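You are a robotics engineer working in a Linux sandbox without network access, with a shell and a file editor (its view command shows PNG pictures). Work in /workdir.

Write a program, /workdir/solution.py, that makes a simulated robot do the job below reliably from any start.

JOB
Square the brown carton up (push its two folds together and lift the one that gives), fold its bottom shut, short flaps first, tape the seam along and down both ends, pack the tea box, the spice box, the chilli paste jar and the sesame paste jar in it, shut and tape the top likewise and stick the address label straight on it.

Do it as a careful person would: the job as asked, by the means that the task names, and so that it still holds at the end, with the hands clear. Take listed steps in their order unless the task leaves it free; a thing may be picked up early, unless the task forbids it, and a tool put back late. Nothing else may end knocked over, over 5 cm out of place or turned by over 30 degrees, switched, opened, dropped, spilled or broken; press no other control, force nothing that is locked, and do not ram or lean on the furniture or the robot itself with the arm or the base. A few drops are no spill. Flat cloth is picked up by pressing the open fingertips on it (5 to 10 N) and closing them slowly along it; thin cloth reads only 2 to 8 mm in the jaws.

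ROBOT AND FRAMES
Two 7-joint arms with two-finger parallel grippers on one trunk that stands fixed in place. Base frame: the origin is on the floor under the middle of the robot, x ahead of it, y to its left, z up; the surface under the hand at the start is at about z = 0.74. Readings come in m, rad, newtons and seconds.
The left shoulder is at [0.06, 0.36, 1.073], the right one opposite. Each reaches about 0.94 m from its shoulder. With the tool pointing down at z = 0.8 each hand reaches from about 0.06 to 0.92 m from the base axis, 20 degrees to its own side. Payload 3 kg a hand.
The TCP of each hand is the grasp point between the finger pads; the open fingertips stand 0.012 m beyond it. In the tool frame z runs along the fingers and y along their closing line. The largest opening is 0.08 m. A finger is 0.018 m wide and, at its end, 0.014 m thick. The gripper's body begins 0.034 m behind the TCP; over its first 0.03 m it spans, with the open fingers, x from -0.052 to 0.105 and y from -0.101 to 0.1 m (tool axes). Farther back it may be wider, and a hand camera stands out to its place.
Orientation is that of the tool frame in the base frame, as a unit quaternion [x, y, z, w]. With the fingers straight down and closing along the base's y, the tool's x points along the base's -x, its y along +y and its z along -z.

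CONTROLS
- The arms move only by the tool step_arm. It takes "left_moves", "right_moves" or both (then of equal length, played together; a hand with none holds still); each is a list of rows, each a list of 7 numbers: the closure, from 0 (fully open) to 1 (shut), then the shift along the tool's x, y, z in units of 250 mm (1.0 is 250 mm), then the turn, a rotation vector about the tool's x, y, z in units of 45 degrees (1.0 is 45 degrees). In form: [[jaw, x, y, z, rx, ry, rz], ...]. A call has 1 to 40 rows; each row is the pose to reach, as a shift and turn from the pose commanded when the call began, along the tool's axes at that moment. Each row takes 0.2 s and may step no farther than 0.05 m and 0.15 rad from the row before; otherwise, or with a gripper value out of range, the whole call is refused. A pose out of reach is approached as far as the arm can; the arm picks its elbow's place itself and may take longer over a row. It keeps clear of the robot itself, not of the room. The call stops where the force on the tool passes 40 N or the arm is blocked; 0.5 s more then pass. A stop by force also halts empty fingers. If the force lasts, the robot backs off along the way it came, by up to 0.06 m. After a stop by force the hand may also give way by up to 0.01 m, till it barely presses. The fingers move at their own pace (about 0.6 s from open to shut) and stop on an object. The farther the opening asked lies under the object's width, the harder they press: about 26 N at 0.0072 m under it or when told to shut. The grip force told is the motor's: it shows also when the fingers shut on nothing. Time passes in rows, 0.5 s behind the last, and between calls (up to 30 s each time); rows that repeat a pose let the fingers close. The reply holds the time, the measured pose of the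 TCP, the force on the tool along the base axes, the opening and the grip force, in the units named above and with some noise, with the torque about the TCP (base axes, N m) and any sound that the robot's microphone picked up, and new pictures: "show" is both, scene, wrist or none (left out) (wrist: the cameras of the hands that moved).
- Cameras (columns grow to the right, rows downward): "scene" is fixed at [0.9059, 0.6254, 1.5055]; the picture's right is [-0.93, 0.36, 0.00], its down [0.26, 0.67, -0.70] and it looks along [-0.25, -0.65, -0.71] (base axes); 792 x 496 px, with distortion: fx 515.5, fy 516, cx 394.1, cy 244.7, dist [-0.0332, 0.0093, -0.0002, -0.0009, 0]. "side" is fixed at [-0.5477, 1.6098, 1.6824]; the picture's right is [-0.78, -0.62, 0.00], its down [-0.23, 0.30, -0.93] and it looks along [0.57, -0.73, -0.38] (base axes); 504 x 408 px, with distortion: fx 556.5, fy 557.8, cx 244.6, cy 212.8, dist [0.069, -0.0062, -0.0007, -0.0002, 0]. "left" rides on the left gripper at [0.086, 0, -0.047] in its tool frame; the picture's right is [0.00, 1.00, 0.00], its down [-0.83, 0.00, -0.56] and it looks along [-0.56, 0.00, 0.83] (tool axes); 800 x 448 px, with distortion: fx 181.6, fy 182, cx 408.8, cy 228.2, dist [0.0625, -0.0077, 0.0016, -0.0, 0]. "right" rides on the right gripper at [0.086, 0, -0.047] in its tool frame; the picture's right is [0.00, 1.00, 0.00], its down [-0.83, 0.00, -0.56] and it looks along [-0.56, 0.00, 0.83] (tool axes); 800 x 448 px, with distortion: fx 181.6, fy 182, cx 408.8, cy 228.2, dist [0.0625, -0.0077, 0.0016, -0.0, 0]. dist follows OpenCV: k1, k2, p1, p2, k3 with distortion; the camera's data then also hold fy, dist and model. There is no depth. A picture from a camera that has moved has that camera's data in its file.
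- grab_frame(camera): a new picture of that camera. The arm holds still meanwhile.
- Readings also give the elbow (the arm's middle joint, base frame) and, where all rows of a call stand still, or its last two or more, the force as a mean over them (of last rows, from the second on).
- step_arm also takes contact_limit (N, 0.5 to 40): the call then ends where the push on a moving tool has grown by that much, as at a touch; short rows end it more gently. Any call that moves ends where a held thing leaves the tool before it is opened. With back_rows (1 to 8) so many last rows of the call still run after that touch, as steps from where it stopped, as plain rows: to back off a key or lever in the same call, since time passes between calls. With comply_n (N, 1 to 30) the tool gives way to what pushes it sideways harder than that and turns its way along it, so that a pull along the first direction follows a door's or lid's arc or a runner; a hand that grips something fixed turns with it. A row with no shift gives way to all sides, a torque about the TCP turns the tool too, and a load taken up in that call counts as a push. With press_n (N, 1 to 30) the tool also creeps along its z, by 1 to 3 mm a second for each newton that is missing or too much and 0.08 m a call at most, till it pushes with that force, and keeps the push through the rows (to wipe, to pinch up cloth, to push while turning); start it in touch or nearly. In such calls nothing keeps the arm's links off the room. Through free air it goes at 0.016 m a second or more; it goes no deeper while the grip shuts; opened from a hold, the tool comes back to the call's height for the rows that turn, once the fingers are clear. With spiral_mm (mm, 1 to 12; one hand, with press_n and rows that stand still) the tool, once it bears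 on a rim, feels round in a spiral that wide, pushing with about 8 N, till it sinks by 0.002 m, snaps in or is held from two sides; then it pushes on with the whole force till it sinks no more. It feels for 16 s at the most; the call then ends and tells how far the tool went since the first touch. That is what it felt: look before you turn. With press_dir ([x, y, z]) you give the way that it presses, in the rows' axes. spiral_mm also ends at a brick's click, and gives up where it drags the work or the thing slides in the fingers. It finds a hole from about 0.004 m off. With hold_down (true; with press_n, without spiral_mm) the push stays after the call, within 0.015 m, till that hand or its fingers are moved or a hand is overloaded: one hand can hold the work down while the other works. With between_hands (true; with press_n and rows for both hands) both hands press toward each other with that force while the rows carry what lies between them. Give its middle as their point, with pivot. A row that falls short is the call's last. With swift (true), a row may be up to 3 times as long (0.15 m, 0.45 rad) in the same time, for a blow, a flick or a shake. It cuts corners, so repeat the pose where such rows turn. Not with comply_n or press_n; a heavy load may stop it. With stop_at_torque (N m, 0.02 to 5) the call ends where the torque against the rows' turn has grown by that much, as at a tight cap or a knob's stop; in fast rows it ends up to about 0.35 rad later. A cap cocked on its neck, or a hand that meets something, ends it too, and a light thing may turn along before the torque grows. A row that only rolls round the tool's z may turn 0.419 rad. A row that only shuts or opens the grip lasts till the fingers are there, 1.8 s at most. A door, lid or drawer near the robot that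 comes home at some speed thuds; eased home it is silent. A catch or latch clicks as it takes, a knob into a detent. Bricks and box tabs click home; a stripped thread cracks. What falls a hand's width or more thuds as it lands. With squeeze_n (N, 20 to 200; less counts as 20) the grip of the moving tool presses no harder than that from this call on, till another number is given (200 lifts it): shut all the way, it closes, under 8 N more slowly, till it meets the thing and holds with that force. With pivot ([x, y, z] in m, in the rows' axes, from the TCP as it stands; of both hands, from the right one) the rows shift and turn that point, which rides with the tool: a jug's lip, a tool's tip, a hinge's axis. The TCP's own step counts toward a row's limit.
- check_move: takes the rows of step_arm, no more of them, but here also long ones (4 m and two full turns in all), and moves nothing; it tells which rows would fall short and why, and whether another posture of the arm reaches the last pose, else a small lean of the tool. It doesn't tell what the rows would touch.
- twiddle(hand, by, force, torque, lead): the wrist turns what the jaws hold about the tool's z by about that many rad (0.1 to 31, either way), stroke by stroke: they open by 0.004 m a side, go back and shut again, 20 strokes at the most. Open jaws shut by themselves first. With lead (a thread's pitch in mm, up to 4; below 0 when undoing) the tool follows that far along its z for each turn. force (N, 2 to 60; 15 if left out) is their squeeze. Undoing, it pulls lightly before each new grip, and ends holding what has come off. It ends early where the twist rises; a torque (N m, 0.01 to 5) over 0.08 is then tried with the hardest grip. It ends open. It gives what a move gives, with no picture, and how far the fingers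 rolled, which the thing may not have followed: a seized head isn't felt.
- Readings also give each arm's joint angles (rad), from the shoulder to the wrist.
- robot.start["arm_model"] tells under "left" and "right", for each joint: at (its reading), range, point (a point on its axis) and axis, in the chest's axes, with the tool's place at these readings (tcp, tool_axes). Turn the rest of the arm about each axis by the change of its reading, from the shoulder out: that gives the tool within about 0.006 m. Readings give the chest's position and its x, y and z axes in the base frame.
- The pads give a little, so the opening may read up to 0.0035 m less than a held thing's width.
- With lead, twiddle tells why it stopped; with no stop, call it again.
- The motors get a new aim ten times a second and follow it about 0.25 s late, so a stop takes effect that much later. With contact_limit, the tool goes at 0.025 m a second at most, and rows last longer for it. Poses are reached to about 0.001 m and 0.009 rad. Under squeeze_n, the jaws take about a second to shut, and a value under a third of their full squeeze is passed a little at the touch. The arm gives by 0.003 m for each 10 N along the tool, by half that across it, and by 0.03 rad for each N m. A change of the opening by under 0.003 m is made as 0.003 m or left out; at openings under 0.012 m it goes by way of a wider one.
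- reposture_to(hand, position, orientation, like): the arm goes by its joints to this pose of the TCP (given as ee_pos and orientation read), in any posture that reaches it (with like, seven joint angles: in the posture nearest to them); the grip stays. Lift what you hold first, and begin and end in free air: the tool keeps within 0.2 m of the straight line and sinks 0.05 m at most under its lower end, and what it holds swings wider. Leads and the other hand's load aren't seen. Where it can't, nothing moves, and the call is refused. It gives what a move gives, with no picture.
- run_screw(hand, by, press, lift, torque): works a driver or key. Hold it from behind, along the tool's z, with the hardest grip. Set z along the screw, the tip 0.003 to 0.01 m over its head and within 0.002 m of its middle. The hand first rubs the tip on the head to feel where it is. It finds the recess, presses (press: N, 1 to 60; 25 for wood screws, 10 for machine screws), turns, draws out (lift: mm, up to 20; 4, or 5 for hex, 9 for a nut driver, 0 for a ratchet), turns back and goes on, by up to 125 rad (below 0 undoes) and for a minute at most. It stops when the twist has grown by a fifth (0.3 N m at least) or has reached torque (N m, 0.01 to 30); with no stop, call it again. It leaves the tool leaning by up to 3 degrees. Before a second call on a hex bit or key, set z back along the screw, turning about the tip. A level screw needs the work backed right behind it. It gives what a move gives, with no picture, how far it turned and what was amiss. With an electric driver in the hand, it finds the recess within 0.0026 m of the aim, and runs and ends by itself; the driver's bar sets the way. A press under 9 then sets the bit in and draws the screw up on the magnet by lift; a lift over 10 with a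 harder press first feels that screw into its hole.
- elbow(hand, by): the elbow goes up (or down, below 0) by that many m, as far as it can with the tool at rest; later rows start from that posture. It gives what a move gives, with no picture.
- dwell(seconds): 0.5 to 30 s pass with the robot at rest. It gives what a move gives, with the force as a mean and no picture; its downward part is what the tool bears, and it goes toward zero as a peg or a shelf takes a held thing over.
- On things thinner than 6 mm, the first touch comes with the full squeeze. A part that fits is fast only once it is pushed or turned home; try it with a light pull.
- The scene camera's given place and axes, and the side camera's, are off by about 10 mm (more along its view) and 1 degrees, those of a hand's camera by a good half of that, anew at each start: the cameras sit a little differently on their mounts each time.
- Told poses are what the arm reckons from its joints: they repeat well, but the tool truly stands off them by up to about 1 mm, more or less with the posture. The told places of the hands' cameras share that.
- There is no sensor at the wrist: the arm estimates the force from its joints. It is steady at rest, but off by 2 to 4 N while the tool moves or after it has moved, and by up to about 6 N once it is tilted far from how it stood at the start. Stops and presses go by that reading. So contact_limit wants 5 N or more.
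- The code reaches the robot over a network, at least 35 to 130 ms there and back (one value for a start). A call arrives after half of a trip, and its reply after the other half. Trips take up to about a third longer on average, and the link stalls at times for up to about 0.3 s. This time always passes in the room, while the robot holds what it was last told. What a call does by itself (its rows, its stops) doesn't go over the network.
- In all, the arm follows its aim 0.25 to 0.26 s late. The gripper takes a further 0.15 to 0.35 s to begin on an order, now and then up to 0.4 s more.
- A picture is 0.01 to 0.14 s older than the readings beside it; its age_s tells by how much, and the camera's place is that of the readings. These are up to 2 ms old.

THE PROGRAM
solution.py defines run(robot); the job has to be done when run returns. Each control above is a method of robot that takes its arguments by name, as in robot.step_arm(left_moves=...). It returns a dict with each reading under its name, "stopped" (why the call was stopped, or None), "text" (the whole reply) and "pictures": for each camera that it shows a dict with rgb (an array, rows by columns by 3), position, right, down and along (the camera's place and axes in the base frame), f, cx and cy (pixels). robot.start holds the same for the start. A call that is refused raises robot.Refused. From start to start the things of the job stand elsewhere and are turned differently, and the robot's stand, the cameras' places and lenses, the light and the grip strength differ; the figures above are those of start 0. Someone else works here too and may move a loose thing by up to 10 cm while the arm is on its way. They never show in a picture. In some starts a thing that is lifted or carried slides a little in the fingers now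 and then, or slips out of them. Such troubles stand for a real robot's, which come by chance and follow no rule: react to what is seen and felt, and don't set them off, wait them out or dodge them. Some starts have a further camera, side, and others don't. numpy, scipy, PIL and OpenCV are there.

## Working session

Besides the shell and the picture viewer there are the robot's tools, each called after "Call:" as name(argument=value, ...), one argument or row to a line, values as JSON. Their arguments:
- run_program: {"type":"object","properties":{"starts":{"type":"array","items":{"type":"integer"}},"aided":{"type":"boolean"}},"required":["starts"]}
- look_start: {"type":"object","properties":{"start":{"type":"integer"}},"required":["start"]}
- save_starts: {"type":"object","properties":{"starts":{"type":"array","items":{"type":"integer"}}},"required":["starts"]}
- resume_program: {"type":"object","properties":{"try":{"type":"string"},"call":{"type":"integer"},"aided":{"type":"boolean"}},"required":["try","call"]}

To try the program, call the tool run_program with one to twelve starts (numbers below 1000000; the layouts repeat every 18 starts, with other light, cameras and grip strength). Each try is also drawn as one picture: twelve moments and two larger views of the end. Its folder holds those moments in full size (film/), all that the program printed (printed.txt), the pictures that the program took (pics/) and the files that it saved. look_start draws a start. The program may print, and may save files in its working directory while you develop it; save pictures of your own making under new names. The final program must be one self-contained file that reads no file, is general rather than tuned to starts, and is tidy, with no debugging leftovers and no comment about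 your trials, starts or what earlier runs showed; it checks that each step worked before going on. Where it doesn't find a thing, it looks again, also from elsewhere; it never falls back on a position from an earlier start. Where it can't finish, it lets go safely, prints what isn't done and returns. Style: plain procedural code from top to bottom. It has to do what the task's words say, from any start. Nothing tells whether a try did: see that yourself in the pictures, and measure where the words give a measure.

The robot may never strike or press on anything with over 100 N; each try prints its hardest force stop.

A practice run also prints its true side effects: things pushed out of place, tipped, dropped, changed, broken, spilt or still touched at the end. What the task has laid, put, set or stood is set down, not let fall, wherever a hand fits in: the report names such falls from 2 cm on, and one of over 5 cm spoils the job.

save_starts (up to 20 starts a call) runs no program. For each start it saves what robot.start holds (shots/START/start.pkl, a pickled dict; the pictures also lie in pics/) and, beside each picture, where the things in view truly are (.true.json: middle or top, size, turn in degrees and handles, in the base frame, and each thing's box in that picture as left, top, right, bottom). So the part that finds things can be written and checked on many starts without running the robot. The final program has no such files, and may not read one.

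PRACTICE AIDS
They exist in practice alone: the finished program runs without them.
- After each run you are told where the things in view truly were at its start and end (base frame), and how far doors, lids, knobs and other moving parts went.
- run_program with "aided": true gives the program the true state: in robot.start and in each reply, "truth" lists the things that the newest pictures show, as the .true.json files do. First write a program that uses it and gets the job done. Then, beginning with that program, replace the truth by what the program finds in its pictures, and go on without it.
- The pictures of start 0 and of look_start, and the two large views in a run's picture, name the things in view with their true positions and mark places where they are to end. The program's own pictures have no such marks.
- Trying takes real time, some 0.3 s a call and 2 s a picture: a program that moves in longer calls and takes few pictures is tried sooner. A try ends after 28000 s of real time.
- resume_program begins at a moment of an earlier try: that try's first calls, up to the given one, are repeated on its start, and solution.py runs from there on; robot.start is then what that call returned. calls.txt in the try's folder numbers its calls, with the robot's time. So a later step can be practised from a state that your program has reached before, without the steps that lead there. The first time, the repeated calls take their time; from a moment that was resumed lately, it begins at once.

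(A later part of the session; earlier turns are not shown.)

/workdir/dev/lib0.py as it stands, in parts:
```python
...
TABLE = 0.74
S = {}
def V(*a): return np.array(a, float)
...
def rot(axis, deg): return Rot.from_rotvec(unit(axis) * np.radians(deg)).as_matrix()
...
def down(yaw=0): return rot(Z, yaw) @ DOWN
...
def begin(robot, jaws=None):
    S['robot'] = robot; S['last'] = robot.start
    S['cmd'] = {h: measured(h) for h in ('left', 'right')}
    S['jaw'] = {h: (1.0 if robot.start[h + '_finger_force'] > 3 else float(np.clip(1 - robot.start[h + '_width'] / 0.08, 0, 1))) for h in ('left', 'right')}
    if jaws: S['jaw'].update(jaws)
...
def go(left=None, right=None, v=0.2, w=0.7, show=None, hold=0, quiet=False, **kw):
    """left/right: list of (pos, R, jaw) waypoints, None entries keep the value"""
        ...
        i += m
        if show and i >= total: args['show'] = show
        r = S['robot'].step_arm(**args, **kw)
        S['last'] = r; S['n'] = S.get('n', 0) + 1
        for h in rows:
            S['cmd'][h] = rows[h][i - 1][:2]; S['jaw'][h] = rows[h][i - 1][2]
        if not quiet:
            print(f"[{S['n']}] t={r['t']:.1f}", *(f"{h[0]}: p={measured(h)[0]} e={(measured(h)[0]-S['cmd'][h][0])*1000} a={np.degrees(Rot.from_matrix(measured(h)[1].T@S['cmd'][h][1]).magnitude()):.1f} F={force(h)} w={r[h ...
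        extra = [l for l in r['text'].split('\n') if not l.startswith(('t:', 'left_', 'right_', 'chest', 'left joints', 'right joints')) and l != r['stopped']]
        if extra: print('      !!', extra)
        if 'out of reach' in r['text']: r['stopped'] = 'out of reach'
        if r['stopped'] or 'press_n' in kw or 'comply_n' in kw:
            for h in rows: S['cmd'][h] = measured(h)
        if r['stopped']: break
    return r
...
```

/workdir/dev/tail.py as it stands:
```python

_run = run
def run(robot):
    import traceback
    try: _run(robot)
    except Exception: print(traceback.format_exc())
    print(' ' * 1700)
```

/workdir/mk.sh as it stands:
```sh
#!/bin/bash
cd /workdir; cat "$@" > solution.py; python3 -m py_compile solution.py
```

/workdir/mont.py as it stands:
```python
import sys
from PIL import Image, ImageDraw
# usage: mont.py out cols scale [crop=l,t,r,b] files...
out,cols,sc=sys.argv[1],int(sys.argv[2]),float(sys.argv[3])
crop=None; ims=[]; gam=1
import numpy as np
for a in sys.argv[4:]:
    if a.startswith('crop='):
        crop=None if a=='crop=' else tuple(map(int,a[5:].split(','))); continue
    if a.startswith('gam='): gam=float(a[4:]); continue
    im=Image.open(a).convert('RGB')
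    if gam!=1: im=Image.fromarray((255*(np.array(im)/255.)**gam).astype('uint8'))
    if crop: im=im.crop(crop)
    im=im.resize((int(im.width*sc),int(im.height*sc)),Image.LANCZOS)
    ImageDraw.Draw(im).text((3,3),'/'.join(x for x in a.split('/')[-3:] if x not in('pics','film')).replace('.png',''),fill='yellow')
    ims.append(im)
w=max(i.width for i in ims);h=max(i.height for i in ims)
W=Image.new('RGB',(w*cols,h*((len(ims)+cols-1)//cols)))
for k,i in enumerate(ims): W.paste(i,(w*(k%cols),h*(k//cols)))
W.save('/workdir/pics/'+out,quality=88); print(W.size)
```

Call:
run_program(
  starts=[5],
  aided=true,
)

```text
start 5: the program ran to its end; ended at 83 s after 28 calls; force stops 2, the hardest at 127 N; side effects: none; picture: runs/005_start5/film.png
truly, at the start (base frame, m): brown carton middle [0.595, -0.055, 0.742], turned -90.0 degrees; tea box middle [0.774, 0.159, 0.777], turned 61.0 degrees; brown carton inside top [0.55, -0.055, 0.818], turned -90.0 degrees; spice box middle [0.573, 0.183, 0.775], turned -171.0 degrees; chilli paste jar middle [0.437, 0.126, 0.777], turned -61.0 degrees; sesame paste jar middle [0.687, 0.281, 0.773], turned -143.0 degrees; address label middle [0.8, -0.36, 0.815], turned -90.0 degrees; brown carton left wall middle [0.595, -0.025, 0.748], turned to 2.0 degrees (shut 90.0, open 0.0); brown carton left top flap middle [0.68, -0.025, 0.748], turned to 0.0 degrees (shut 90.0, open 0.0); brown carton left bottom flap middle [0.51, -0.025, 0.748], turned to 0.0 degrees (shut 90.0, open 0.0); brown carton back wall middle [0.595, -0.205, 0.751], turned to 178.0 degrees (shut 90.0, open 0.0); brown carton back top flap middle [0.684, -0.205, 0.751], turned to 0.0 degrees (shut 90.0, open 0.0); brown carton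 back bottom flap middle [0.506, -0.205, 0.751], turned to 0.0 degrees (shut 90.0, open 0.0); brown carton front top flap middle [0.684, -0.055, 0.742], turned to 0.0 degrees (shut 90.0, open 0.0); brown carton front bottom flap middle [0.506, -0.055, 0.742], turned to 0.0 degrees (shut 90.0, open 0.0); label feeder middle [0.826, -0.36, 0.777], turned -90.0 degrees
truly, at the end (base frame, m): brown carton middle [0.595, -0.055, 0.742], turned -90.0 degrees; tea box middle [0.774, 0.159, 0.777], turned 61.0 degrees; brown carton inside top [0.55, -0.055, 0.818], turned -90.0 degrees; spice box middle [0.575, 0.188, 0.775], turned -168.0 degrees; chilli paste jar middle [0.437, 0.126, 0.777], turned -61.0 degrees; sesame paste jar middle [0.687, 0.281, 0.773], turned -143.0 degrees; address label middle [0.8, -0.36, 0.815], turned -90.0 degrees; brown carton left wall middle [0.595, -0.025, 0.748], turned to 2.0 degrees (shut 90.0, open 0.0); brown carton left top flap middle [0.68, -0.025, 0.748], turned to 0.0 degrees (shut 90.0, open 0.0); brown carton left bottom flap middle [0.51, -0.025, 0.748], turned to 0.0 degrees (shut 90.0, open 0.0); brown carton front top flap middle [0.684, -0.055, 0.742], turned to 0.0 degrees (shut 90.0, open 0.0); brown carton front bottom flap middle [0.506, -0.055, 0.742], turned to 0.0 degrees (shut 90.0, open 0.0); brown carton back wall middle [0.595, -0.205, 0.751], turned to 178.0 degrees (shut 90.0, open 0.0); brown carton right wall middle [0.595, -0.235, 0.744], turned to 2.0 degrees (shut 90.0, open 0.0); brown carton right bottom flap middle [0.51, -0.235, 0.744], turned to -0.0 degrees (shut 90.0, open 0.0); brown carton right top flap middle [0.68, -0.235, 0.744], turned to -0.0 degrees (shut 90.0, open 0.0)
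truly, parts that move: brown carton left wall turns from 90 (shut) to 0 (open) degrees: 2 at the start, 2 to 2 on the way, 2 at the end; brown carton left top flap turns from 90 (shut) to 0 (open) degrees: 0 at the start, 0 to 0 on the way, 0 at the end; brown carton left bottom flap turns from 90 (shut) to 0 (open) degrees: 0 at the start, 0 to 0 on the way, 0 at the end; brown carton back wall turns from 90 (shut) to 0 (open) degrees: 178 at the start, 178 to 178 on the way, 178 at the end; brown carton back top flap turns from 90 (shut) to 0 (open) degrees: 0 at the start, 0 to 0 on the way, 0 at the end; brown carton back bottom flap turns from 90 (shut) to 0 (open) degrees: 0 at the start, 0 to 0 on the way, 0 at the end; brown carton front top flap turns from 90 (shut) to 0 (open) degrees: 0 at the start, 0 to 0 on the way, 0 at the end; brown carton front bottom flap turns from 90 (shut) to 0 (open) degrees: 0 at the start, 0 to 0 on the way, 0 at the end
0.2 F=[0.6 0.5 2.3] w=0.08  
      !! ['stops so far: 2, the hardest at 127 N']
    {'name': 'brown carton inside', 'top': [0.55, -0.055, 0.818], 'size': [0.198, 0.138], 'yaw': -90.0}
    left wall 2.0;    back wall 178.0;
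[27] t=83.1 l: p=[0.6002 0.0527 0.7931] e=[-2.1 -3.6  1.9] a=1.9 F=[2.  0.3 0.5] w=0.0798  
      !! ['stops so far: 2, the hardest at 127 N']
    {'name': 'brown carton', 'centre': [0.595, -0.055, 0.742], 'size': [0.21, 0.101, 0.004], 'yaw': -90.0, 'tilt': 0, 'foot_top_z': [0.74, 0.743]}
    {'name': 'brown carton inside', 'top': [0.55, -0.055, 0.818], 'size': [0.198, 0.138], 'yaw': -90.0}
    left wall 2.0;    left top flap 0.0;    left bottom flap 0.0;    front top flap 0.0;    front bottom flap 0.0;    back wall 178.0;    back bottom flap 0.0;    back top flap 0.0;
```

```bash
cd /workdir; cat runs/005*/printed.txt | grep -v '^ *$' | cut -c1-400
```

```text
[1] t=3.2 l: p=[0.62   0.5498 1.    ] e=[ 0.  -0.2  0. ] a=0.2 F=[1.2 0.5 1.3] w=0.0  
[0. 1. 0.] 40 [3] t=10.2 l: p=[0.6199 0.5503 0.7557] e=[-0.1  0.3 15.7] a=0.2 F=[ 0.6 -0.1  1.9] w=0.0 stopped in row 7 (left hand): the force on the tool changed by as much 
[0. 1. 0.] 55 [5] t=15.1 l: p=[0.6205 0.5499 0.7573] e=[ 0.5 -0.1 17.3] a=0.2 F=[3.3 0.5 3.5] w=0.0 stopped in row 12 (left hand): the force on the tool changed by as muc 
[0. 1. 0.] 70 [7] t=20.4 l: p=[0.6195 0.5498 0.7742] e=[-0.5 -0.2 34.2] a=0.2 F=[2.3 1.7 3.3] w=0.0 stopped in row 13 (left hand): the force on the tool changed by as muc 
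[0. 1. 0.] 85 [9] t=26.6 l: p=[0.6202 0.5498 0.7881] e=[ 0.2 -0.2 48.1] a=0.2 F=[ 2.9 -1.   4.1] w=0.0 stopped in row 18 (left hand): the force on the tool changed by as muc 
[1. 0. 0.] 20 [11] t=32.3 l: p=[0.6198 0.5499 0.7565] e=[-0.2 -0.1 16.5] a=0.4 F=[0.  2.3 1. ] w=0.0 stopped in row 4 (left hand): the force on the tool changed by as much 
[1. 0. 0.] 35 [13] t=37.7 l: p=[0.6207 0.55   0.7642] e=[ 0.7  0.  24.2] a=0.7 F=[2.2 1.1 2.1] w=0.0 stopped in row 13 (left hand): the force on the tool changed by as muc 
[1. 0. 0.] 55 [15] t=42.6 l: p=[0.6193 0.5501 0.7987] e=[-0.7  0.1 58.7] a=0.5 F=[2.7 1.8 4.5] w=0.0 stopped in row 11 (left hand): the force on the tool changed by as muc 
[16] t=45.4 l: p=[0.6194 0.5515 0.9502] e=[-0.6  1.5  0.2] a=0.3 F=[-0.9  1.8  0.6] w=0.0  
[17] t=49.6 l: p=[0.5969 0.0706 0.804 ] e=[ 1.9     0.6    48.8218] a=0.8 F=[ 4.8 -0.9  1.9] w=0.0798 r: p=[ 0.5965 -0.3314  0.8003] e=[ 1.5    -1.4    45.1218] a=0.4 F=[ 2.3  0.5 -1. ] w=0.08 stopped in row 18 (left hand): the force on the tool passed its limit  
      !! ['stops so far: 1, the hardest at 127 N']
[18] t=52.5 l: p=[0.6023 0.0653 0.7912] e=[ 7.3     7.3    36.0218] a=7.4 F=[3.6 1.8 1.2] w=0.0798 r: p=[ 0.5958 -0.3189  0.7698] e=[ 0.8    -0.9    14.6218] a=0.2 F=[1.1 3.  1.8] w=0.08 stopped in row 12 (left hand): the force on the tool passed its limit  
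      !! ['stops so far: 2, the hardest at 127 N']
    {'name': 'brown carton inside', 'top': [0.55, -0.055, 0.818], 'size': [0.198, 0.138], 'yaw': -90.0}
    left wall 2.0;    back wall 178.0;
[19] t=53.2 l: p=[0.5996 0.0583 0.7925] e=[-2.7 -4.   1.3] a=1.9 F=[1.6 0.4 0.6] w=0.0798 r: p=[ 0.5945 -0.318   0.7697] e=[-1.3 -2.1 -0.1] a=0.2 F=[-1.1  1.6  1.7] w=0.08  
      !! ['stops so far: 2, the hardest at 127 N']
    {'name': 'brown carton inside', 'top': [0.55, -0.055, 0.818], 'size': [0.198, 0.138], 'yaw': -90.0}
    left wall 2.0;    back wall 178.0;
[20] t=54.1 l: p=[0.5996 0.0555 0.7928] e=[-2.7 -3.8  1.6] a=1.9 F=[2.3 1.4 0.6] w=0.0798 r: p=[ 0.5951 -0.3148  0.7694] e=[-0.7 -1.9 -0.4] a=0.2 F=[-1.  -0.3  1.7] w=0.08  
      !! ['stops so far: 2, the hardest at 127 N']
    {'name': 'brown carton inside', 'top': [0.55, -0.055, 0.818], 'size': [0.198, 0.138], 'yaw': -90.0}
    left wall 2.0;    back wall 178.0;
[21] t=54.9 l: p=[0.6003 0.0527 0.7929] e=[-2.  -3.6  1.7] a=1.9 F=[2.  1.5 0.7] w=0.0798 r: p=[ 0.5942 -0.3118  0.7696] e=[-1.6 -1.9 -0.2] a=0.1 F=[-0.8 -1.1  1.9] w=0.08  
      !! ['stops so far: 2, the hardest at 127 N']
    {'name': 'brown carton inside', 'top': [0.55, -0.055, 0.818], 'size': [0.198, 0.138], 'yaw': -90.0}
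    left wall 2.0;    back wall 178.0;
[22] t=57.1 l: p=[0.6003 0.0526 0.793 ] e=[-2.  -3.7  1.8] a=1.9 F=[2.  1.5 0.7] w=0.0798 r: p=[ 0.5938 -0.3094  0.7926] e=[-2.     -1.7788 -1.025 ] a=0.1 F=[0.1 0.5 0.4] w=0.08  
      !! ['stops so far: 2, the hardest at 127 N']
    {'name': 'brown carton inside', 'top': [0.55, -0.055, 0.818], 'size': [0.198, 0.138], 'yaw': -90.0}
    left wall 2.0;    back wall 178.0;
[23] t=60.3 l: p=[0.6002 0.0527 0.7931] e=[-2.1 -3.6  1.9] a=1.9 F=[2.1 0.6 0.4] w=0.0798 r: p=[ 0.5945 -0.2915  0.8379] e=[-1.3    -1.6962 -0.2333] a=0.1 F=[0.7 0.4 1.9] w=0.08  
      !! ['stops so far: 2, the hardest at 127 N']
    {'name': 'brown carton inside', 'top': [0.55, -0.055, 0.818], 'size': [0.198, 0.138], 'yaw': -90.0}
    left wall 2.0;    back wall 178.0;
[24] t=64.5 l: p=[0.6002 0.0527 0.7931] e=[-2.1 -3.6  1.9] a=1.9 F=[2.1 0.6 0.4] w=0.0798 r: p=[ 0.5948 -0.2369  0.8863] e=[-1.     -2.     -0.0705] a=0.1 F=[0.  0.3 1.4] w=0.08  
      !! ['stops so far: 2, the hardest at 127 N']
    {'name': 'brown carton inside', 'top': [0.55, -0.055, 0.818], 'size': [0.198, 0.138], 'yaw': -90.0}
    left wall 2.0;    back wall 178.0;
[25] t=68.7 l: p=[0.6002 0.0527 0.7931] e=[-2.1 -3.6  1.9] a=1.9 F=[2.1 0.6 0.4] w=0.0798 r: p=[ 0.5943 -0.1615  0.8988] e=[-1.5 -1.6 -1. ] a=0.1 F=[0.  0.  1.4] w=0.08  
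      !! ['stops so far: 2, the hardest at 127 N']
    {'name': 'brown carton inside', 'top': [0.55, -0.055, 0.818], 'size': [0.198, 0.138], 'yaw': -90.0}
    left wall 2.0;    back wall 178.0;
[26] t=71.7 l: p=[0.6002 0.0528 0.7931] e=[-2.1 -3.5  1.9] a=1.9 F=[2.1 0.4 0.4] w=0.0798 r: p=[ 0.5943 -0.2619  0.9491] e=[-1.5 -2.  -0.7] a=0.2 F=[0.6 0.5 2.3] w=0.08  
      !! ['stops so far: 2, the hardest at 127 N']
    {'name': 'brown carton inside', 'top': [0.55, -0.055, 0.818], 'size': [0.198, 0.138], 'yaw': -90.0}
    left wall 2.0;    back wall 178.0;
[27] t=83.1 l: p=[0.6002 0.0527 0.7931] e=[-2.1 -3.6  1.9] a=1.9 F=[2.  0.3 0.5] w=0.0798  
      !! ['stops so far: 2, the hardest at 127 N']
    {'name': 'brown carton', 'centre': [0.595, -0.055, 0.742], 'size': [0.21, 0.101, 0.004], 'yaw': -90.0, 'tilt': 0, 'foot_top_z': [0.74, 0.743]}
    {'name': 'brown carton inside', 'top': [0.55, -0.055, 0.818], 'size': [0.198, 0.138], 'yaw': -90.0}
    left wall 2.0;    left top flap 0.0;    left bottom flap 0.0;    front top flap 0.0;    front bottom flap 0.0;    back wall 178.0;    back bottom flap 0.0;    back top flap 0.0;
```

```bash
cd /workdir && ls runs/005_start5/pics | tr '\n' ' ' | cut -c1-300; python3 mont.py a.jpg 2 3 crop=180,150,460,370 shots/4/pics/000_scene.png crop=0,50,280,300 shots/3/pics/000_scene.png crop=240,130,520,380 runs/005_start5/pics/019_scene.png crop=520,200,792,450 shots/9/pics/000_scene.png
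```

```text
000_left.json 000_left.png 000_right.json 000_right.png 000_scene.json 000_scene.png 000_side.json 000_side.png 025_scene.json 025_scene.png 026_scene.json 026_scene.png 027_scene.json 027_scene.png 028_scene.json 028_scene.png 029_scene.json 029_scene.png 030_scene.json 030_scene.png 031_scene.jsonTraceback (most recent call last):
  File "/workdir/mont.py", line 11, in <module>
    im=Image.open(a).convert('RGB')
       ~~~~~~~~~~^^^
    fp = builtins.open(filename, "rb")
FileNotFoundError: [Errno 2] No such file or directory: 'runs/005_start5/pics/019_scene.png'
```

View /workdir/pics/a.jpg

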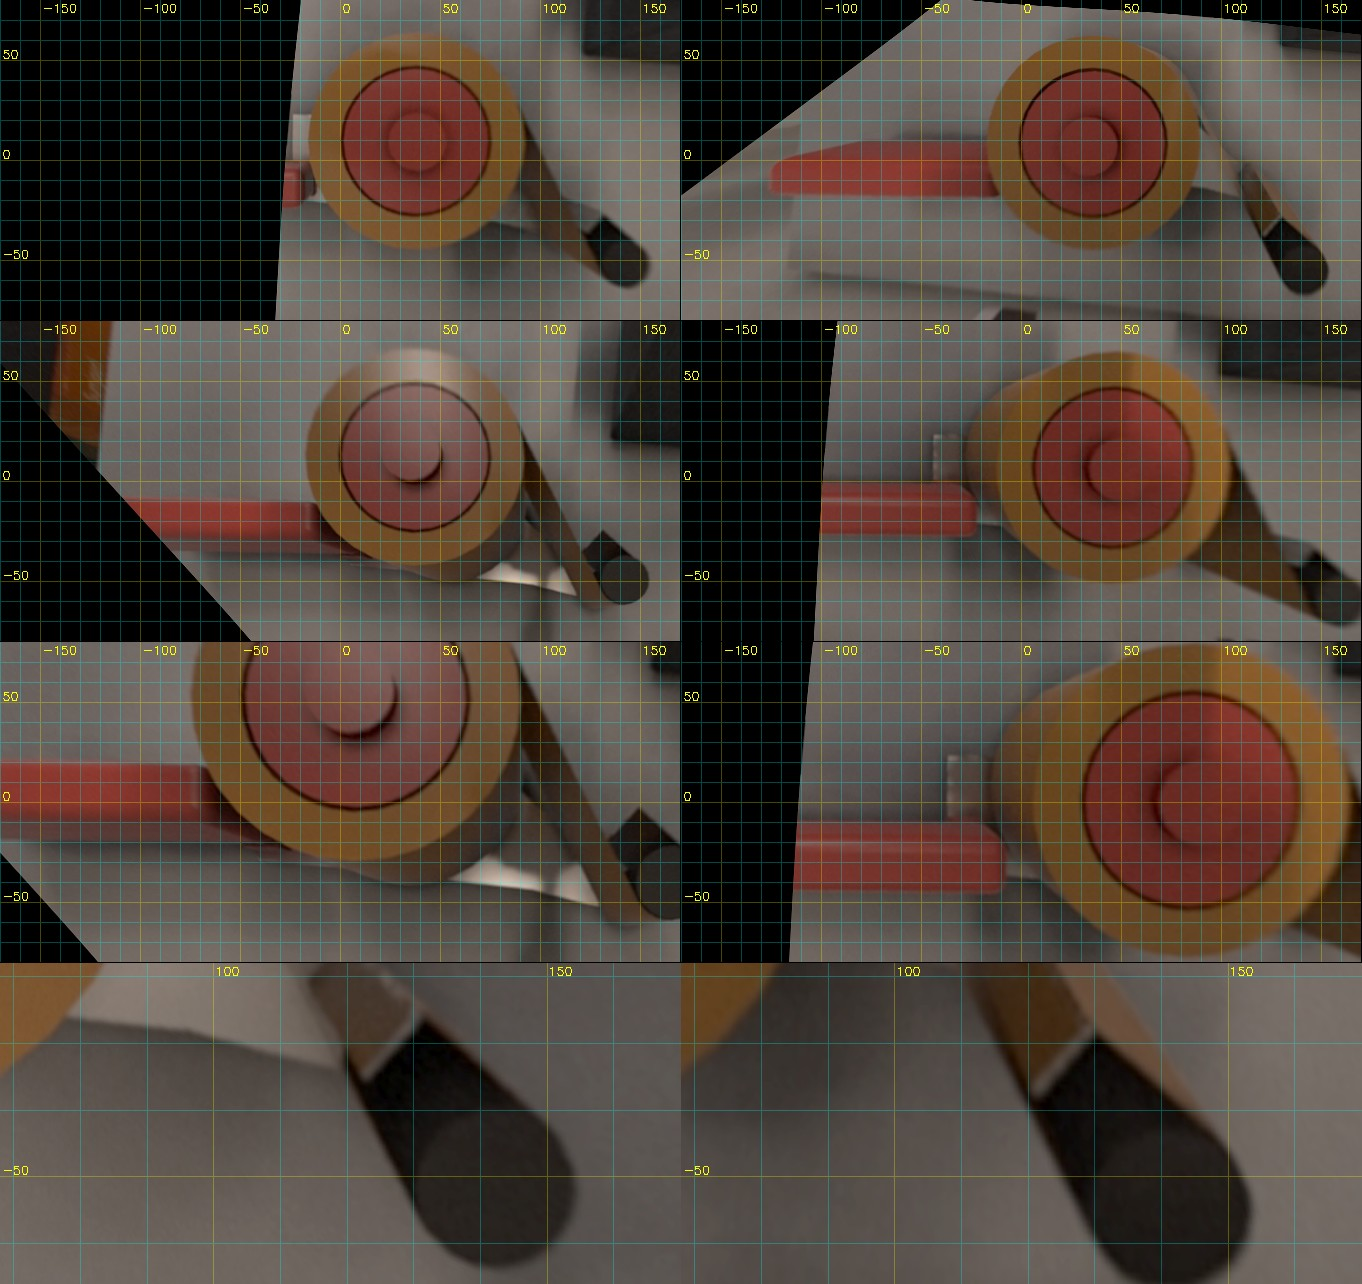

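```bash
cd /workdir && sed -i "s|^crop=None; ims|import os\nif os.path.exists('/workdir/pics/'+out): os.remove('/workdir/pics/'+out)\ncrop=None; ims|" mont.py; python3 mont.py a.jpg 3 2 crop=180,130,460,370 shots/4/pics/000_scene.png crop=0,50,280,290 shots/3/pics/000_scene.png crop=240,130,520,370 runs/005_start5/pics/026_scene.png
```

```text
(1680, 480)
```

View /workdir/pics/a.jpg

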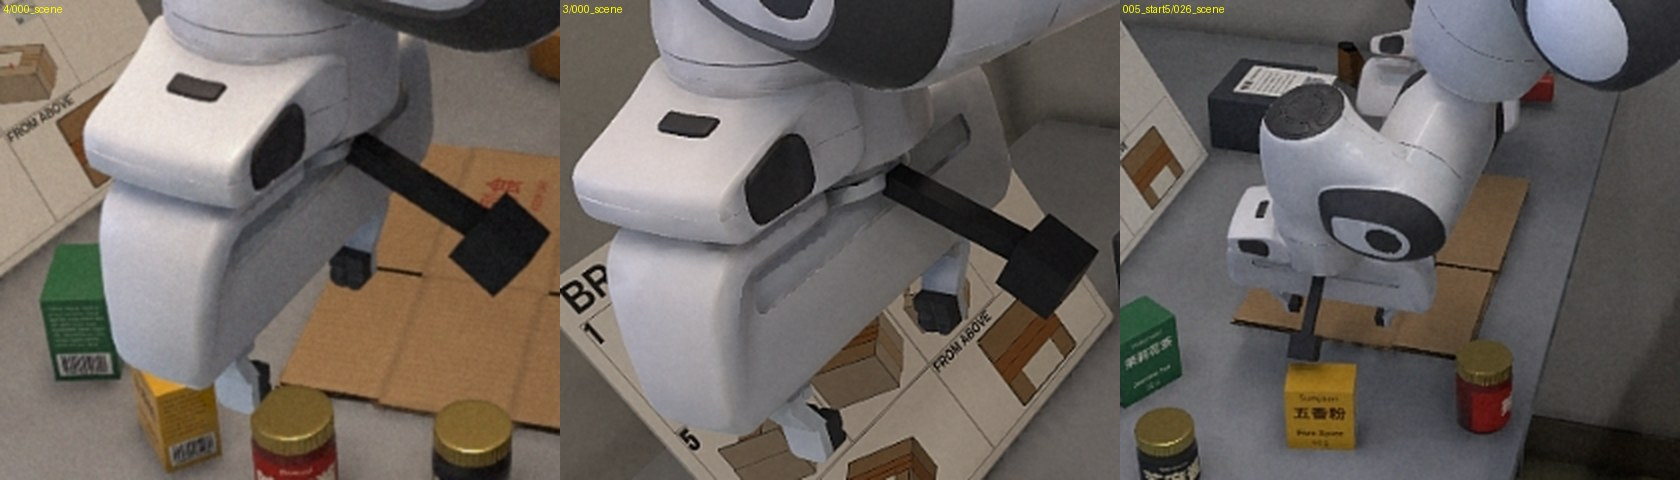

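```bash
cd /workdir && cat >> dev/lib0.py <<'E'
def thing(name, r=None):
    T = (r or S['last']).get('truth')
    return next((t for t in T if t['name'] == name), None)
def cs(r):
    out = []
    for t in r['truth']:
        n = t['name']
        if n == 'brown carton': out.insert(0, f"C{t['centre']} y{t['yaw']} t{t['tilt']}")
        elif n.endswith('inside'): out.insert(1, f"I{t['top']}")
        elif 'now' in t: out.append(''.join(w[0] for w in n.split()[2:]) + f"={t['now']:.0f}")
    print('     ', *out[:2], *sorted(out[2:], key=lambda s: s[1:]))
    return r
def P(h): return S['cmd'][h][0]
def O(h): return S['cmd'][h][1]
def shift(h, a, yaw, b, yaw2, z):
    a = V(*a, z); b = V(*b, z + 0.001); up = V(0, 0, 0.12)
    go(**{h: [(a + up, down(yaw), 0), (a,)]}, quiet=True)
    go(**{h: (None, None, 1)}, squeeze_n=20, hold=4, quiet=True)
    go(**{h: [(a + up,), (b + up, down(yaw2)), (b + up * .1,), (b + up * .03,), (b,)]}, quiet=True)
    go(**{h: [(None, None, 0)] * 4 + [(b + up,)]}, quiet=True)
E
sed -i "s/'right joints'))/'right joints', 'stops so'))/" dev/lib0.py
cat > dev/e2.py <<'E'
def run(robot):
    begin(robot)
    shift('left', (0.573, 0.183), 9, (0.55, 0.55), 0, 0.79)
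    shift('left', (0.437, 0.126), 0, (0.45, 0.55), 0, 0.79)
    shift('left', (0.774, 0.159), 61, (0.65, 0.55), 0, 0.79)
    shift('left', (0.687, 0.281), 0, (0.75, 0.55), 0, 0.79)
    c = V(0.595, -0.055, TABLE)
    RL = rot(X, -30) @ down(-90); RR = rot(X, 30) @ down(90)
    zl = 0.0157
    L0 = c + V(0, 0.105 + 0.02, zl); R0 = c + V(0, -0.255 - 0.02, zl)
    go(left=[(L0 + V(0,0,.2), RL, 0), (L0 + V(0,0,.05),)], right=[(R0 + V(0,0,.2), RR, 0), (R0 + V(0,0,.05),)])
    go(left=(L0,), right=(R0,), v=.05)
    cs(go(left=(L0 - V(0,.012,0),), right=(R0 + V(0,.012,0),), v=.02, show='both'))
    for d in (.003,.002,.002):
        cs(go(left=(P('left') - V(0,d,0),), right=(P('right') + V(0,d,0),), v=.02, show='scene'))
    R1 = S['cmd']['right'][0]
    arc = lambda a: R1 + 0.15 * V(0, 1 - np.cos(np.radians(a)), np.sin(np.radians(a)))
    last = 0
    for a in (10, 30, 60, 90):
        cs(go(left=[(None,)], right=[(arc(b) - V(0,0,b/90*.02),) for b in range(last + 2, a + 1, 2)], v=.1, show='scene', hold=3)); last = a
    cs(go(left=[(None,)], right=(S['cmd']['right'][0] + V(0,-.1,0.0),), v=.05, show='scene'))
    robot.dwell(seconds=10)
    cs(go(left=[(None,)], show='scene'))
E
./mk.sh dev/lib0.py dev/e2.py dev/tail.py
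cat > out.sh <<'E'
#!/bin/bash
d=$(ls -d /workdir/runs/* | sort -V | tail -1); echo $d $(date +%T); grep -v '^ *$' $d/printed.txt | sed 's/  */ /g' | cut -c1-${2:-260} | tail -${1:-60}
E
chmod +x out.sh
```

```text
(no output)
```

Call:
run_program(
  starts=[5],
  aided=true,
)

```text
start 5: the program ran to its end; ended at 87 s after 29 calls; force stops 1, the hardest at 40 N; side effects: order right is still touched; picture: runs/006_start5/film.png
truly, at the start (base frame, m): brown carton middle [0.595, -0.055, 0.742], turned -90.0 degrees; tea box middle [0.774, 0.159, 0.777], turned 61.0 degrees; brown carton inside top [0.55, -0.055, 0.818], turned -90.0 degrees; spice box middle [0.573, 0.183, 0.775], turned -171.0 degrees; chilli paste jar middle [0.437, 0.126, 0.777], turned -61.0 degrees; sesame paste jar middle [0.687, 0.281, 0.773], turned -143.0 degrees; address label middle [0.8, -0.36, 0.815], turned -90.0 degrees; brown carton left wall middle [0.595, -0.025, 0.748], turned to 2.0 degrees (shut 90.0, open 0.0); brown carton left top flap middle [0.68, -0.025, 0.748], turned to 0.0 degrees (shut 90.0, open 0.0); brown carton left bottom flap middle [0.51, -0.025, 0.748], turned to 0.0 degrees (shut 90.0, open 0.0); brown carton back wall middle [0.595, -0.205, 0.751], turned to 178.0 degrees (shut 90.0, open 0.0); brown carton back top flap middle [0.684, -0.205, 0.751], turned to 0.0 degrees (shut 90.0, open 0.0); brown carton back bottom flap middle [0.506, -0.205, 0.751], turned to 0.0 degrees (shut 90.0, open 0.0); brown carton front top flap middle [0.684, -0.055, 0.742], turned to 0.0 degrees (shut 90.0, open 0.0); brown carton front bottom flap middle [0.506, -0.055, 0.742], turned to 0.0 degrees (shut 90.0, open 0.0); label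 feeder middle [0.826, -0.36, 0.777], turned -90.0 degrees
truly, at the end (base frame, m): brown carton middle [0.597, -0.092, 0.742], turned -90.0 degrees; tea box middle [0.65, 0.55, 0.777], turned 0.0 degrees; brown carton inside top [0.553, -0.092, 0.818], turned -90.0 degrees; spice box middle [0.551, 0.55, 0.775], turned -180.0 degrees; chilli paste jar middle [0.45, 0.551, 0.777], turned -63.0 degrees; sesame paste jar middle [0.75, 0.55, 0.773], turned -139.0 degrees; address label middle [0.8, -0.36, 0.815], turned -90.0 degrees; brown carton right wall middle [0.598, -0.223, 0.814], turned to 71.5 degrees (shut 90.0, open 0.0); brown carton left wall middle [0.597, -0.009, 0.815], turned to 71.5 degrees (shut 90.0, open 0.0); brown carton right bottom flap middle [0.513, -0.223, 0.814], turned to -0.0 degrees (shut 90.0, open 0.0); brown carton right top flap middle [0.682, -0.223, 0.814], turned to -0.0 degrees (shut 90.0, open 0.0); brown carton back wall middle [0.597, -0.14, 0.888], turned to 108.5 degrees (shut 90.0, open 0.0); brown carton left top flap middle [0.682, -0.009, 0.815], turned to 0.0 degrees (shut 90.0, open 0.0); brown carton left bottom flap middle [0.512, -0.009, 0.815], turned to 0.1 degrees (shut 90.0, open 0.0); brown carton back bottom flap middle [0.509, -0.14, 0.888], turned to -0.0 degrees (shut 90.0, open 0.0); brown carton back top flap middle [0.686, -0.14, 0.888], turned to -0.0 degrees (shut 90.0, open 0.0)
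truly, parts that move: brown carton left wall turns from 90 (shut) to 0 (open) degrees: 2 at the start, 2 to 118.2 on the way, 71.5 at the end; brown carton left top flap turns from 90 (shut) to 0 (open) degrees: 0 at the start, 0 to 0 on the way, 0 at the end; brown carton left bottom flap turns from 90 (shut) to 0 (open) degrees: 0 at the start, 0 to 0.1 on the way, 0.1 at the end; brown carton back wall turns from 90 (shut) to 0 (open) degrees: 178 at the start, 61.8 to 178 on the way, 108.5 at the end; brown carton back top flap turns from 90 (shut) to 0 (open) degrees: 0 at the start, 0 to 0 on the way, -0 at the end; brown carton back bottom flap turns from 90 (shut) to 0 (open) degrees: 0 at the start, 0 to 0 on the way, -0 at the end; brown carton front top flap turns from 90 (shut) to 0 (open) degrees: 0 at the start, 0 to 0 on the way, 0 at the end; brown carton front bottom flap turns from 90 (shut) to 0 (open) degrees: 0 at the start, 0 to 0 on the way, 0 at the end
=59
[26] t=72.8 l: p=[0.5986 0.0601 0.7588] e=[-0.5 -0.6 -1.4] a=0.4 F=[2.2 4.  0.8] w=0.08 r: p=[ 0.5957 -0.1604  0.8878] e=[0.7 0.6 2.1] a=0.3 F=[-0.4  0.   5.6] w=0.08  
      C[0.598, -0.107, 0.746] y-89.0 t2 I[0.553, -0.111, 0.822] rbf=-0 bbf=-0 lbf=0 rtf=-0 btf=-0 ltf=0 lw=118 rw=118 bw=62
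[27] t=75.5 l: p=[0.5984 0.0597 0.759 ] e=[-0.7 -1.  -1.2] a=0.2 F=[1.4 1.5 1.7] w=0.08 r: p=[ 0.5957 -0.2604  0.8857] e=[0.7 0.6 0. ] a=0.2 F=[0.1 0.4 1.7] w=0.08  
      C[0.597, -0.093, 0.742] y-90.0 t0 I[0.553, -0.093, 0.818] rbf=-0 bbf=-0 lbf=0 rtf=-0 btf=-0 ltf=0 bw=108 rw=72 lw=72
[28] t=86.8 l: p=[0.5984 0.0597 0.7591] e=[-0.7 -1.  -1.1] a=0.2 F=[1.4 1.4 1.8] w=0.08  
      C[0.597, -0.092, 0.742] y-90.0 t0 I[0.553, -0.092, 0.818] rbf=-0 bbf=-0 lbf=0 rtf=-0 btf=-0 ltf=0 bw=108 rw=72 lw=72
```

```bash
cd /workdir && ./out.sh
```

```text
/workdir/runs/006_start5 05:58:40
[17] t=54.8 l: p=[0.5954 0.0698 0.8065] e=[ 0.4 -0.2 0.8] a=0.2 F=[1.5 1.1 2. ] w=0.08 r: p=[ 0.5955 -0.3301 0.8059] e=[ 0.5 -0.1 0.2] a=0.2 F=[0. 0.3 2.6] w=0.08 
[18] t=56.4 l: p=[0.5952 0.0698 0.7553] e=[ 0.2 -0.2 -0.4] a=0.2 F=[2. 1.9 2.3] w=0.08 r: p=[ 0.5952 -0.3302 0.7558] e=[ 0.2 -0.2 0.1] a=0.2 F=[0.4 0.4 1.8] w=0.08 
[19] t=57.6 l: p=[0.596 0.0606 0.7564] e=[1. 2.6 0.7] a=0.3 F=[1. 7.5 3.4] w=0.08 r: p=[ 0.5958 -0.3209 0.7552] e=[ 0.8 -2.9 -0.5] a=0.2 F=[ 0. -6.4 1.8] w=0.08 
 C[0.595, -0.053, 0.742] y-90.0 t0 I[0.551, -0.053, 0.819] rbf=-0 lbf=0 fbf=0 rtf=-0 ltf=0 ftf=0 bw=178 lw=2 rw=2
[20] t=58.4 l: p=[0.5962 0.06 0.7568] e=[1.2 5. 1.1] a=0.4 F=[ 0.1 12.2 4.9] w=0.08 r: p=[ 0.5957 -0.3206 0.7556] e=[ 0.7 -5.6 -0.1] a=0.4 F=[ 0.6 -10.9 2.5] w=0.08 
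 C[0.596, -0.052, 0.742] y-90.0 t0 I[0.551, -0.052, 0.819] rbf=-0 lbf=0 fbf=0 rtf=-0 ltf=0 ftf=0 bw=178 lw=2 rw=2
[21] t=59.2 l: p=[0.5967 0.0591 0.7575] e=[1.7 6.1 1.8] a=0.5 F=[ 0.4 14.4 5.5] w=0.08 r: p=[ 0.5954 -0.32 0.7559] e=[ 0.4 -7. 0.2] a=0.5 F=[ 0. -13.9 2.3] w=0.08 
 C[0.596, -0.052, 0.742] y-90.0 t0 I[0.551, -0.052, 0.819] rbf=-0 lbf=0 fbf=0 rtf=-0 ltf=0 ftf=0 bw=178 lw=2 rw=2
[22] t=60.0 l: p=[0.5972 0.0585 0.7581] e=[2.2 7.5 2.4] a=0.5 F=[-1.3 17.3 7.2] w=0.08 r: p=[ 0.5962 -0.3194 0.7565] e=[ 1.2 -8.4 0.8] a=0.6 F=[ 0.5 -15.5 2.4] w=0.08 
 C[0.596, -0.051, 0.742] y-90.0 t0 I[0.552, -0.051, 0.819] rbf=-0 lbf=0 fbf=0 rtf=-0 ltf=0 ftf=0 bw=178 lw=2 rw=2
[23] t=62.3 l: p=[0.5979 0.0584 0.7584] e=[2.9 7.4 2.7] a=0.5 F=[-0.4 17.2 8.1] w=0.08 r: p=[ 0.5959 -0.3174 0.7808] e=[ 0.9 -8.6788 1.275 ] a=0.6 F=[ -0.4 -16.9 2.1] w=0.08 
 C[0.596, -0.051, 0.749] y-90.0 t4 I[0.552, -0.045, 0.826] rbf=-0 lbf=0 fbf=0 rtf=-0 ltf=0 ftf=0 bw=178 lw=2 rw=2
[24] t=64.2 l: p=[0.5991 0.0607 0.7602] e=[4.1 9.7 4.5] a=0.8 F=[0.9 4.7 4.2] w=0.08 r: p=[ 0.5962 -0.3086 0.8056] e=[ 1.2 -17.6962 -18.4333] a=0.6 F=[ 0.1 -3.7 3.1] w=0.08 stopped in row 7 (left hand): the force on the tool passed its limit a 
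 C[0.598, -0.047, 0.747] y-90.0 t3 I[0.553, -0.043, 0.824] rbf=-0 lbf=0 fbf=0 rtf=-0 ltf=0 ftf=0 lw=14 rw=14 bw=166
[25] t=68.6 l: p=[0.6003 0.0679 0.7644] e=[1.2 7.2 4.2] a=0.2 F=[-3.7 21.2 14. ] w=0.08 r: p=[ 0.5965 -0.2414 0.8788] e=[ 1.5 -5.4 6.5295] a=0.1 F=[ -0.7 -13.2 14.5] w=0.08 
 C[0.599, -0.046, 0.742] y-90.0 t0 I[0.554, -0.046, 0.818] rbf=-0 bbf=-0 lbf=0 rtf=-0 ltf=0 ftf=0 bw=121 lw=59 rw=59
[26] t=72.8 l: p=[0.5986 0.0601 0.7588] e=[-0.5 -0.6 -1.4] a=0.4 F=[2.2 4. 0.8] w=0.08 r: p=[ 0.5957 -0.1604 0.8878] e=[0.7 0.6 2.1] a=0.3 F=[-0.4 0. 5.6] w=0.08 
 C[0.598, -0.107, 0.746] y-89.0 t2 I[0.553, -0.111, 0.822] rbf=-0 bbf=-0 lbf=0 rtf=-0 btf=-0 ltf=0 lw=118 rw=118 bw=62
[27] t=75.5 l: p=[0.5984 0.0597 0.759 ] e=[-0.7 -1. -1.2] a=0.2 F=[1.4 1.5 1.7] w=0.08 r: p=[ 0.5957 -0.2604 0.8857] e=[0.7 0.6 0. ] a=0.2 F=[0.1 0.4 1.7] w=0.08 
 C[0.597, -0.093, 0.742] y-90.0 t0 I[0.553, -0.093, 0.818] rbf=-0 bbf=-0 lbf=0 rtf=-0 btf=-0 ltf=0 bw=108 rw=72 lw=72
[28] t=86.8 l: p=[0.5984 0.0597 0.7591] e=[-0.7 -1. -1.1] a=0.2 F=[1.4 1.4 1.8] w=0.08 
 C[0.597, -0.092, 0.742] y-90.0 t0 I[0.553, -0.092, 0.818] rbf=-0 bbf=-0 lbf=0 rtf=-0 btf=-0 ltf=0 bw=108 rw=72 lw=72
```

```bash
cd /workdir && python3 mont.py a.jpg 3 1.4 crop=200,80,560,360 $(ls runs/006_start5/pics/*scene.png | tail -6)
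```

```text
(1509, 784)
```

View /workdir/pics/a.jpg

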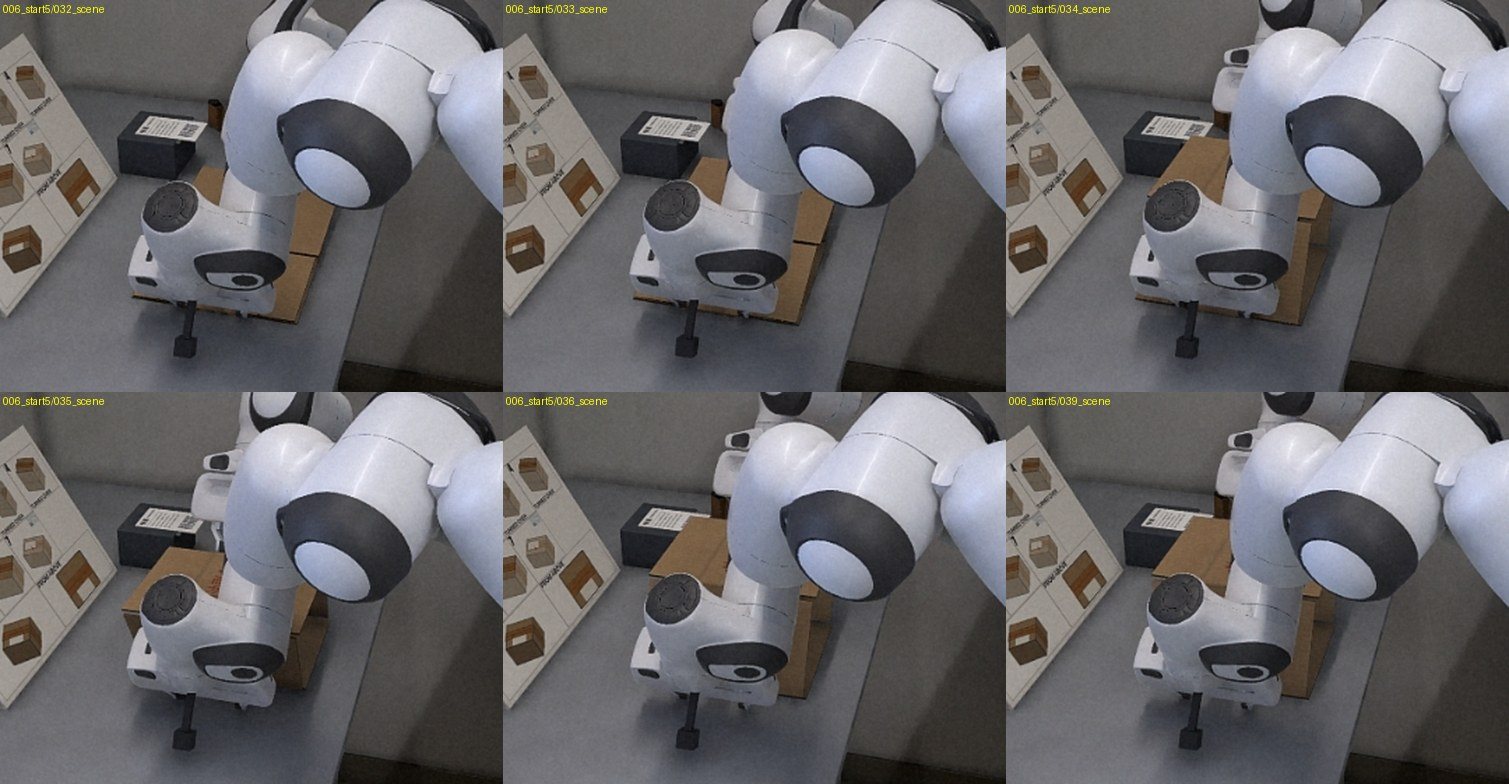

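```bash
cd /workdir && cat > dev/e2.py <<'E'
def run(robot):
    begin(robot)
    shift('left', (0.631, 0.087), -64, (0.6, 0.55), 0, 0.795)
    shift('left', (0.616, 0.181), 0, (0.7, 0.55), 0, 0.79)
    c = V(0.624, -0.103, TABLE); F = rot(Z, 7)
    W = lambda x, y, z: c + F @ V(x, y, z)
    RL = F @ rot(X, -5) @ down(-90); RR = F @ rot(X, 5) @ down(90)
    zl = 0.0135
    go(left=[(W(0,.125,.2), RL, 0), (W(0,.125,.06),)], right=[(W(0,-.275,.2), RR, 0), (W(0,-.275,.06),)], quiet=True)
    go(left=(W(0,.125,zl),), right=(W(0,-.275,zl),), v=.05, quiet=True)
    for d in (.007,.01,.013,.016):
        cs(go(left=(W(0,.125-d,zl),), right=(W(0,-.275+d,zl),), v=.02, show='scene'))
    s, k = lambda a: np.sin(np.radians(a)), lambda a: np.cos(np.radians(a))
    arc = lambda a: W(0, -.259 + .15 * (1 - k(a)) - min(a, 20) / 20 * .008, zl + .15 * s(a) - a / 90 * .02)
    last = 0
    for a in (6, 12, 20, 30, 60):
        cs(go(left=[(W(0,.112,zl+.003*b/60), F @ rot(X, -5 - b / 2) @ down(-90)) for b in range(last + 2, a + 1, 2)], right=[(arc(b),) for b in range(last + 2, a + 1, 2)], v=.1, show='scene', hold=3)); last = a
    cs(go(left=[(P('left') + V(0,.03,.03),), (W(0,.2,.3),)], right=[(P('right') + V(0,-.08,0.0),), (W(0,-.25,.3),)], v=.1, show='scene'))
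E
./mk.sh dev/lib0.py dev/e2.py dev/tail.py
```

```text
(no output)
```

Call:
run_program(
  starts=[8],
  aided=true,
)

```text
start 8: the program ran to its end; ended at 50 s after 20 calls; force stops 1, the hardest at 45 N; side effects: none; picture: runs/007_start8/film.png
truly, at the start (base frame, m): brown carton middle [0.624, -0.103, 0.742], turned -83.0 degrees; tea box middle [0.631, 0.087, 0.777], turned 116.0 degrees; brown carton inside top [0.579, -0.108, 0.818], turned -83.0 degrees; spice box middle [0.519, 0.193, 0.775], turned 60.0 degrees; chilli paste jar middle [0.805, 0.118, 0.777], turned 128.0 degrees; sesame paste jar middle [0.616, 0.181, 0.773], turned 35.0 degrees; address label middle [0.892, -0.435, 0.815], turned -74.0 degrees; brown carton back bottom flap middle [0.553, -0.262, 0.751], turned to 0.0 degrees (shut 90.0, open 0.0); brown carton back wall middle [0.641, -0.252, 0.751], turned to 178.0 degrees (shut 90.0, open 0.0); brown carton front bottom flap middle [0.535, -0.113, 0.742], turned to 0.0 degrees (shut 90.0, open 0.0); brown carton back top flap middle [0.729, -0.241, 0.751], turned to 0.0 degrees (shut 90.0, open 0.0); brown carton left bottom flap middle [0.536, -0.083, 0.748], turned to 0.0 degrees (shut 90.0, open 0.0); brown carton left wall middle [0.62, -0.073, 0.748], turned to 2.0 degrees (shut 90.0, open 0.0); red tape gun middle [0.678, -0.526, 0.769], turned -5.0 degrees; brown carton front top flap middle [0.712, -0.093, 0.742], turned to 0.0 degrees (shut 90.0, open 0.0); brown carton left top flap middle [0.705, -0.063, 0.748], turned to 0.0 degrees (shut 90.0, open 0.0)
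truly, at the end (base frame, m): brown carton middle [0.623, -0.099, 0.742], turned -83.0 degrees; tea box middle [0.6, 0.549, 0.777], turned 180.0 degrees; brown carton inside top [0.579, -0.105, 0.818], turned -83.0 degrees; spice box middle [0.519, 0.193, 0.775], turned 60.0 degrees; chilli paste jar middle [0.805, 0.118, 0.777], turned 128.0 degrees; sesame paste jar middle [0.7, 0.549, 0.773], turned 35.0 degrees; address label middle [0.892, -0.435, 0.815], turned -74.0 degrees; brown carton right wall middle [0.645, -0.278, 0.744], turned to 2.0 degrees (shut 90.0, open 0.0); brown carton back wall middle [0.641, -0.248, 0.751], turned to 178.0 degrees (shut 90.0, open 0.0); brown carton right top flap middle [0.729, -0.268, 0.744], turned to -0.0 degrees (shut 90.0, open 0.0); brown carton right bottom flap middle [0.56, -0.288, 0.744], turned to 0.2 degrees (shut 90.0, open 0.0); brown carton back top flap middle [0.729, -0.237, 0.751], turned to 0.4 degrees (shut 90.0, open 0.0); brown carton back bottom flap middle [0.553, -0.259, 0.751], turned to 0.2 degrees (shut 90.0, open 0.0); red tape gun middle [0.678, -0.526, 0.769], turned -5.0 degrees; brown carton left wall middle [0.619, -0.069, 0.748], turned to 2.0 degrees (shut 90.0, open 0.0); brown carton left top flap middle [0.704, -0.059, 0.748], turned to 0.2 degrees (shut 90.0, open 0.0)
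truly, parts that move: brown carton back bottom flap turns from 90 (shut) to 0 (open) degrees: 0 at the start, 0 to 0.4 on the way, 0.2 at the end; brown carton back wall turns from 90 (shut) to 0 (open) degrees: 178 at the start, 178 to 178 on the way, 178 at the end; brown carton front bottom flap turns from 90 (shut) to 0 (open) degrees: 0 at the start, 0 to 0.1 on the way, 0 at the end; brown carton back top flap turns from 90 (shut) to 0 (open) degrees: 0 at the start, 0 to 0.4 on the way, 0.4 at the end; brown carton left bottom flap turns from 90 (shut) to 0 (open) degrees: 0 at the start, 0 to 0.2 on the way, 0.2 at the end; brown carton left wall turns from 90 (shut) to 0 (open) degrees: 2 at the start, 2 to 2 on the way, 2 at the end; brown carton front top flap turns from 90 (shut) to 0 (open) degrees: 0 at the start, -0.2 to 0.2 on the way, 0.2 at the end; brown carton left top flap turns from 90 (shut) to 0 (open) degrees: 0 at the start, 0 to 0.2 on the way, 0.2 at the end
 
      C[0.623, -0.1, 0.764] y-83.0 t11 I[0.576, -0.092, 0.839] lbf=0 bbf=0 fbf=0 ltf=0 ftf=0 btf=0 bw=178 lw=2
[19] t=45.4 l: p=[0.6109 0.0223 0.7546] e=[ 0.5494 14.1348 -1.9   ] a=7.7 F=[ 1.4 -0.1  0.1] w=0.0795 r: p=[ 0.6543 -0.341   0.8585] e=[  6.9011 -47.4311 -11.5705] a=0.9 F=[-0.5  0.2 -0.3] w=0.08 stopped in row 10 (right hand): the force on the tool passed its limit 
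      C[0.623, -0.1, 0.749] y-83.0 t3 I[0.579, -0.109, 0.826] lbf=0 fbf=0 bbf=0 ftf=-0 ltf=0 btf=0 bw=178 lw=2
[20] t=49.5 l: p=[0.6001 0.0962 1.0396] e=[ 0.4739  0.6908 -0.4   ] a=0.4 F=[ 0.9  1.6 -0.4] w=0.0795 r: p=[ 0.6544 -0.352   1.0409] e=[-0.0673 -0.8635  0.9   ] a=0.2 F=[-1.6 -1.2 -1.1] w=0.08  
      C[0.623, -0.099, 0.742] y-83.0 t0 I[0.579, -0.105, 0.818] bbf=0 lbf=0 fbf=0 btf=0 ltf=0 ftf=0 bw=178 lw=2
```

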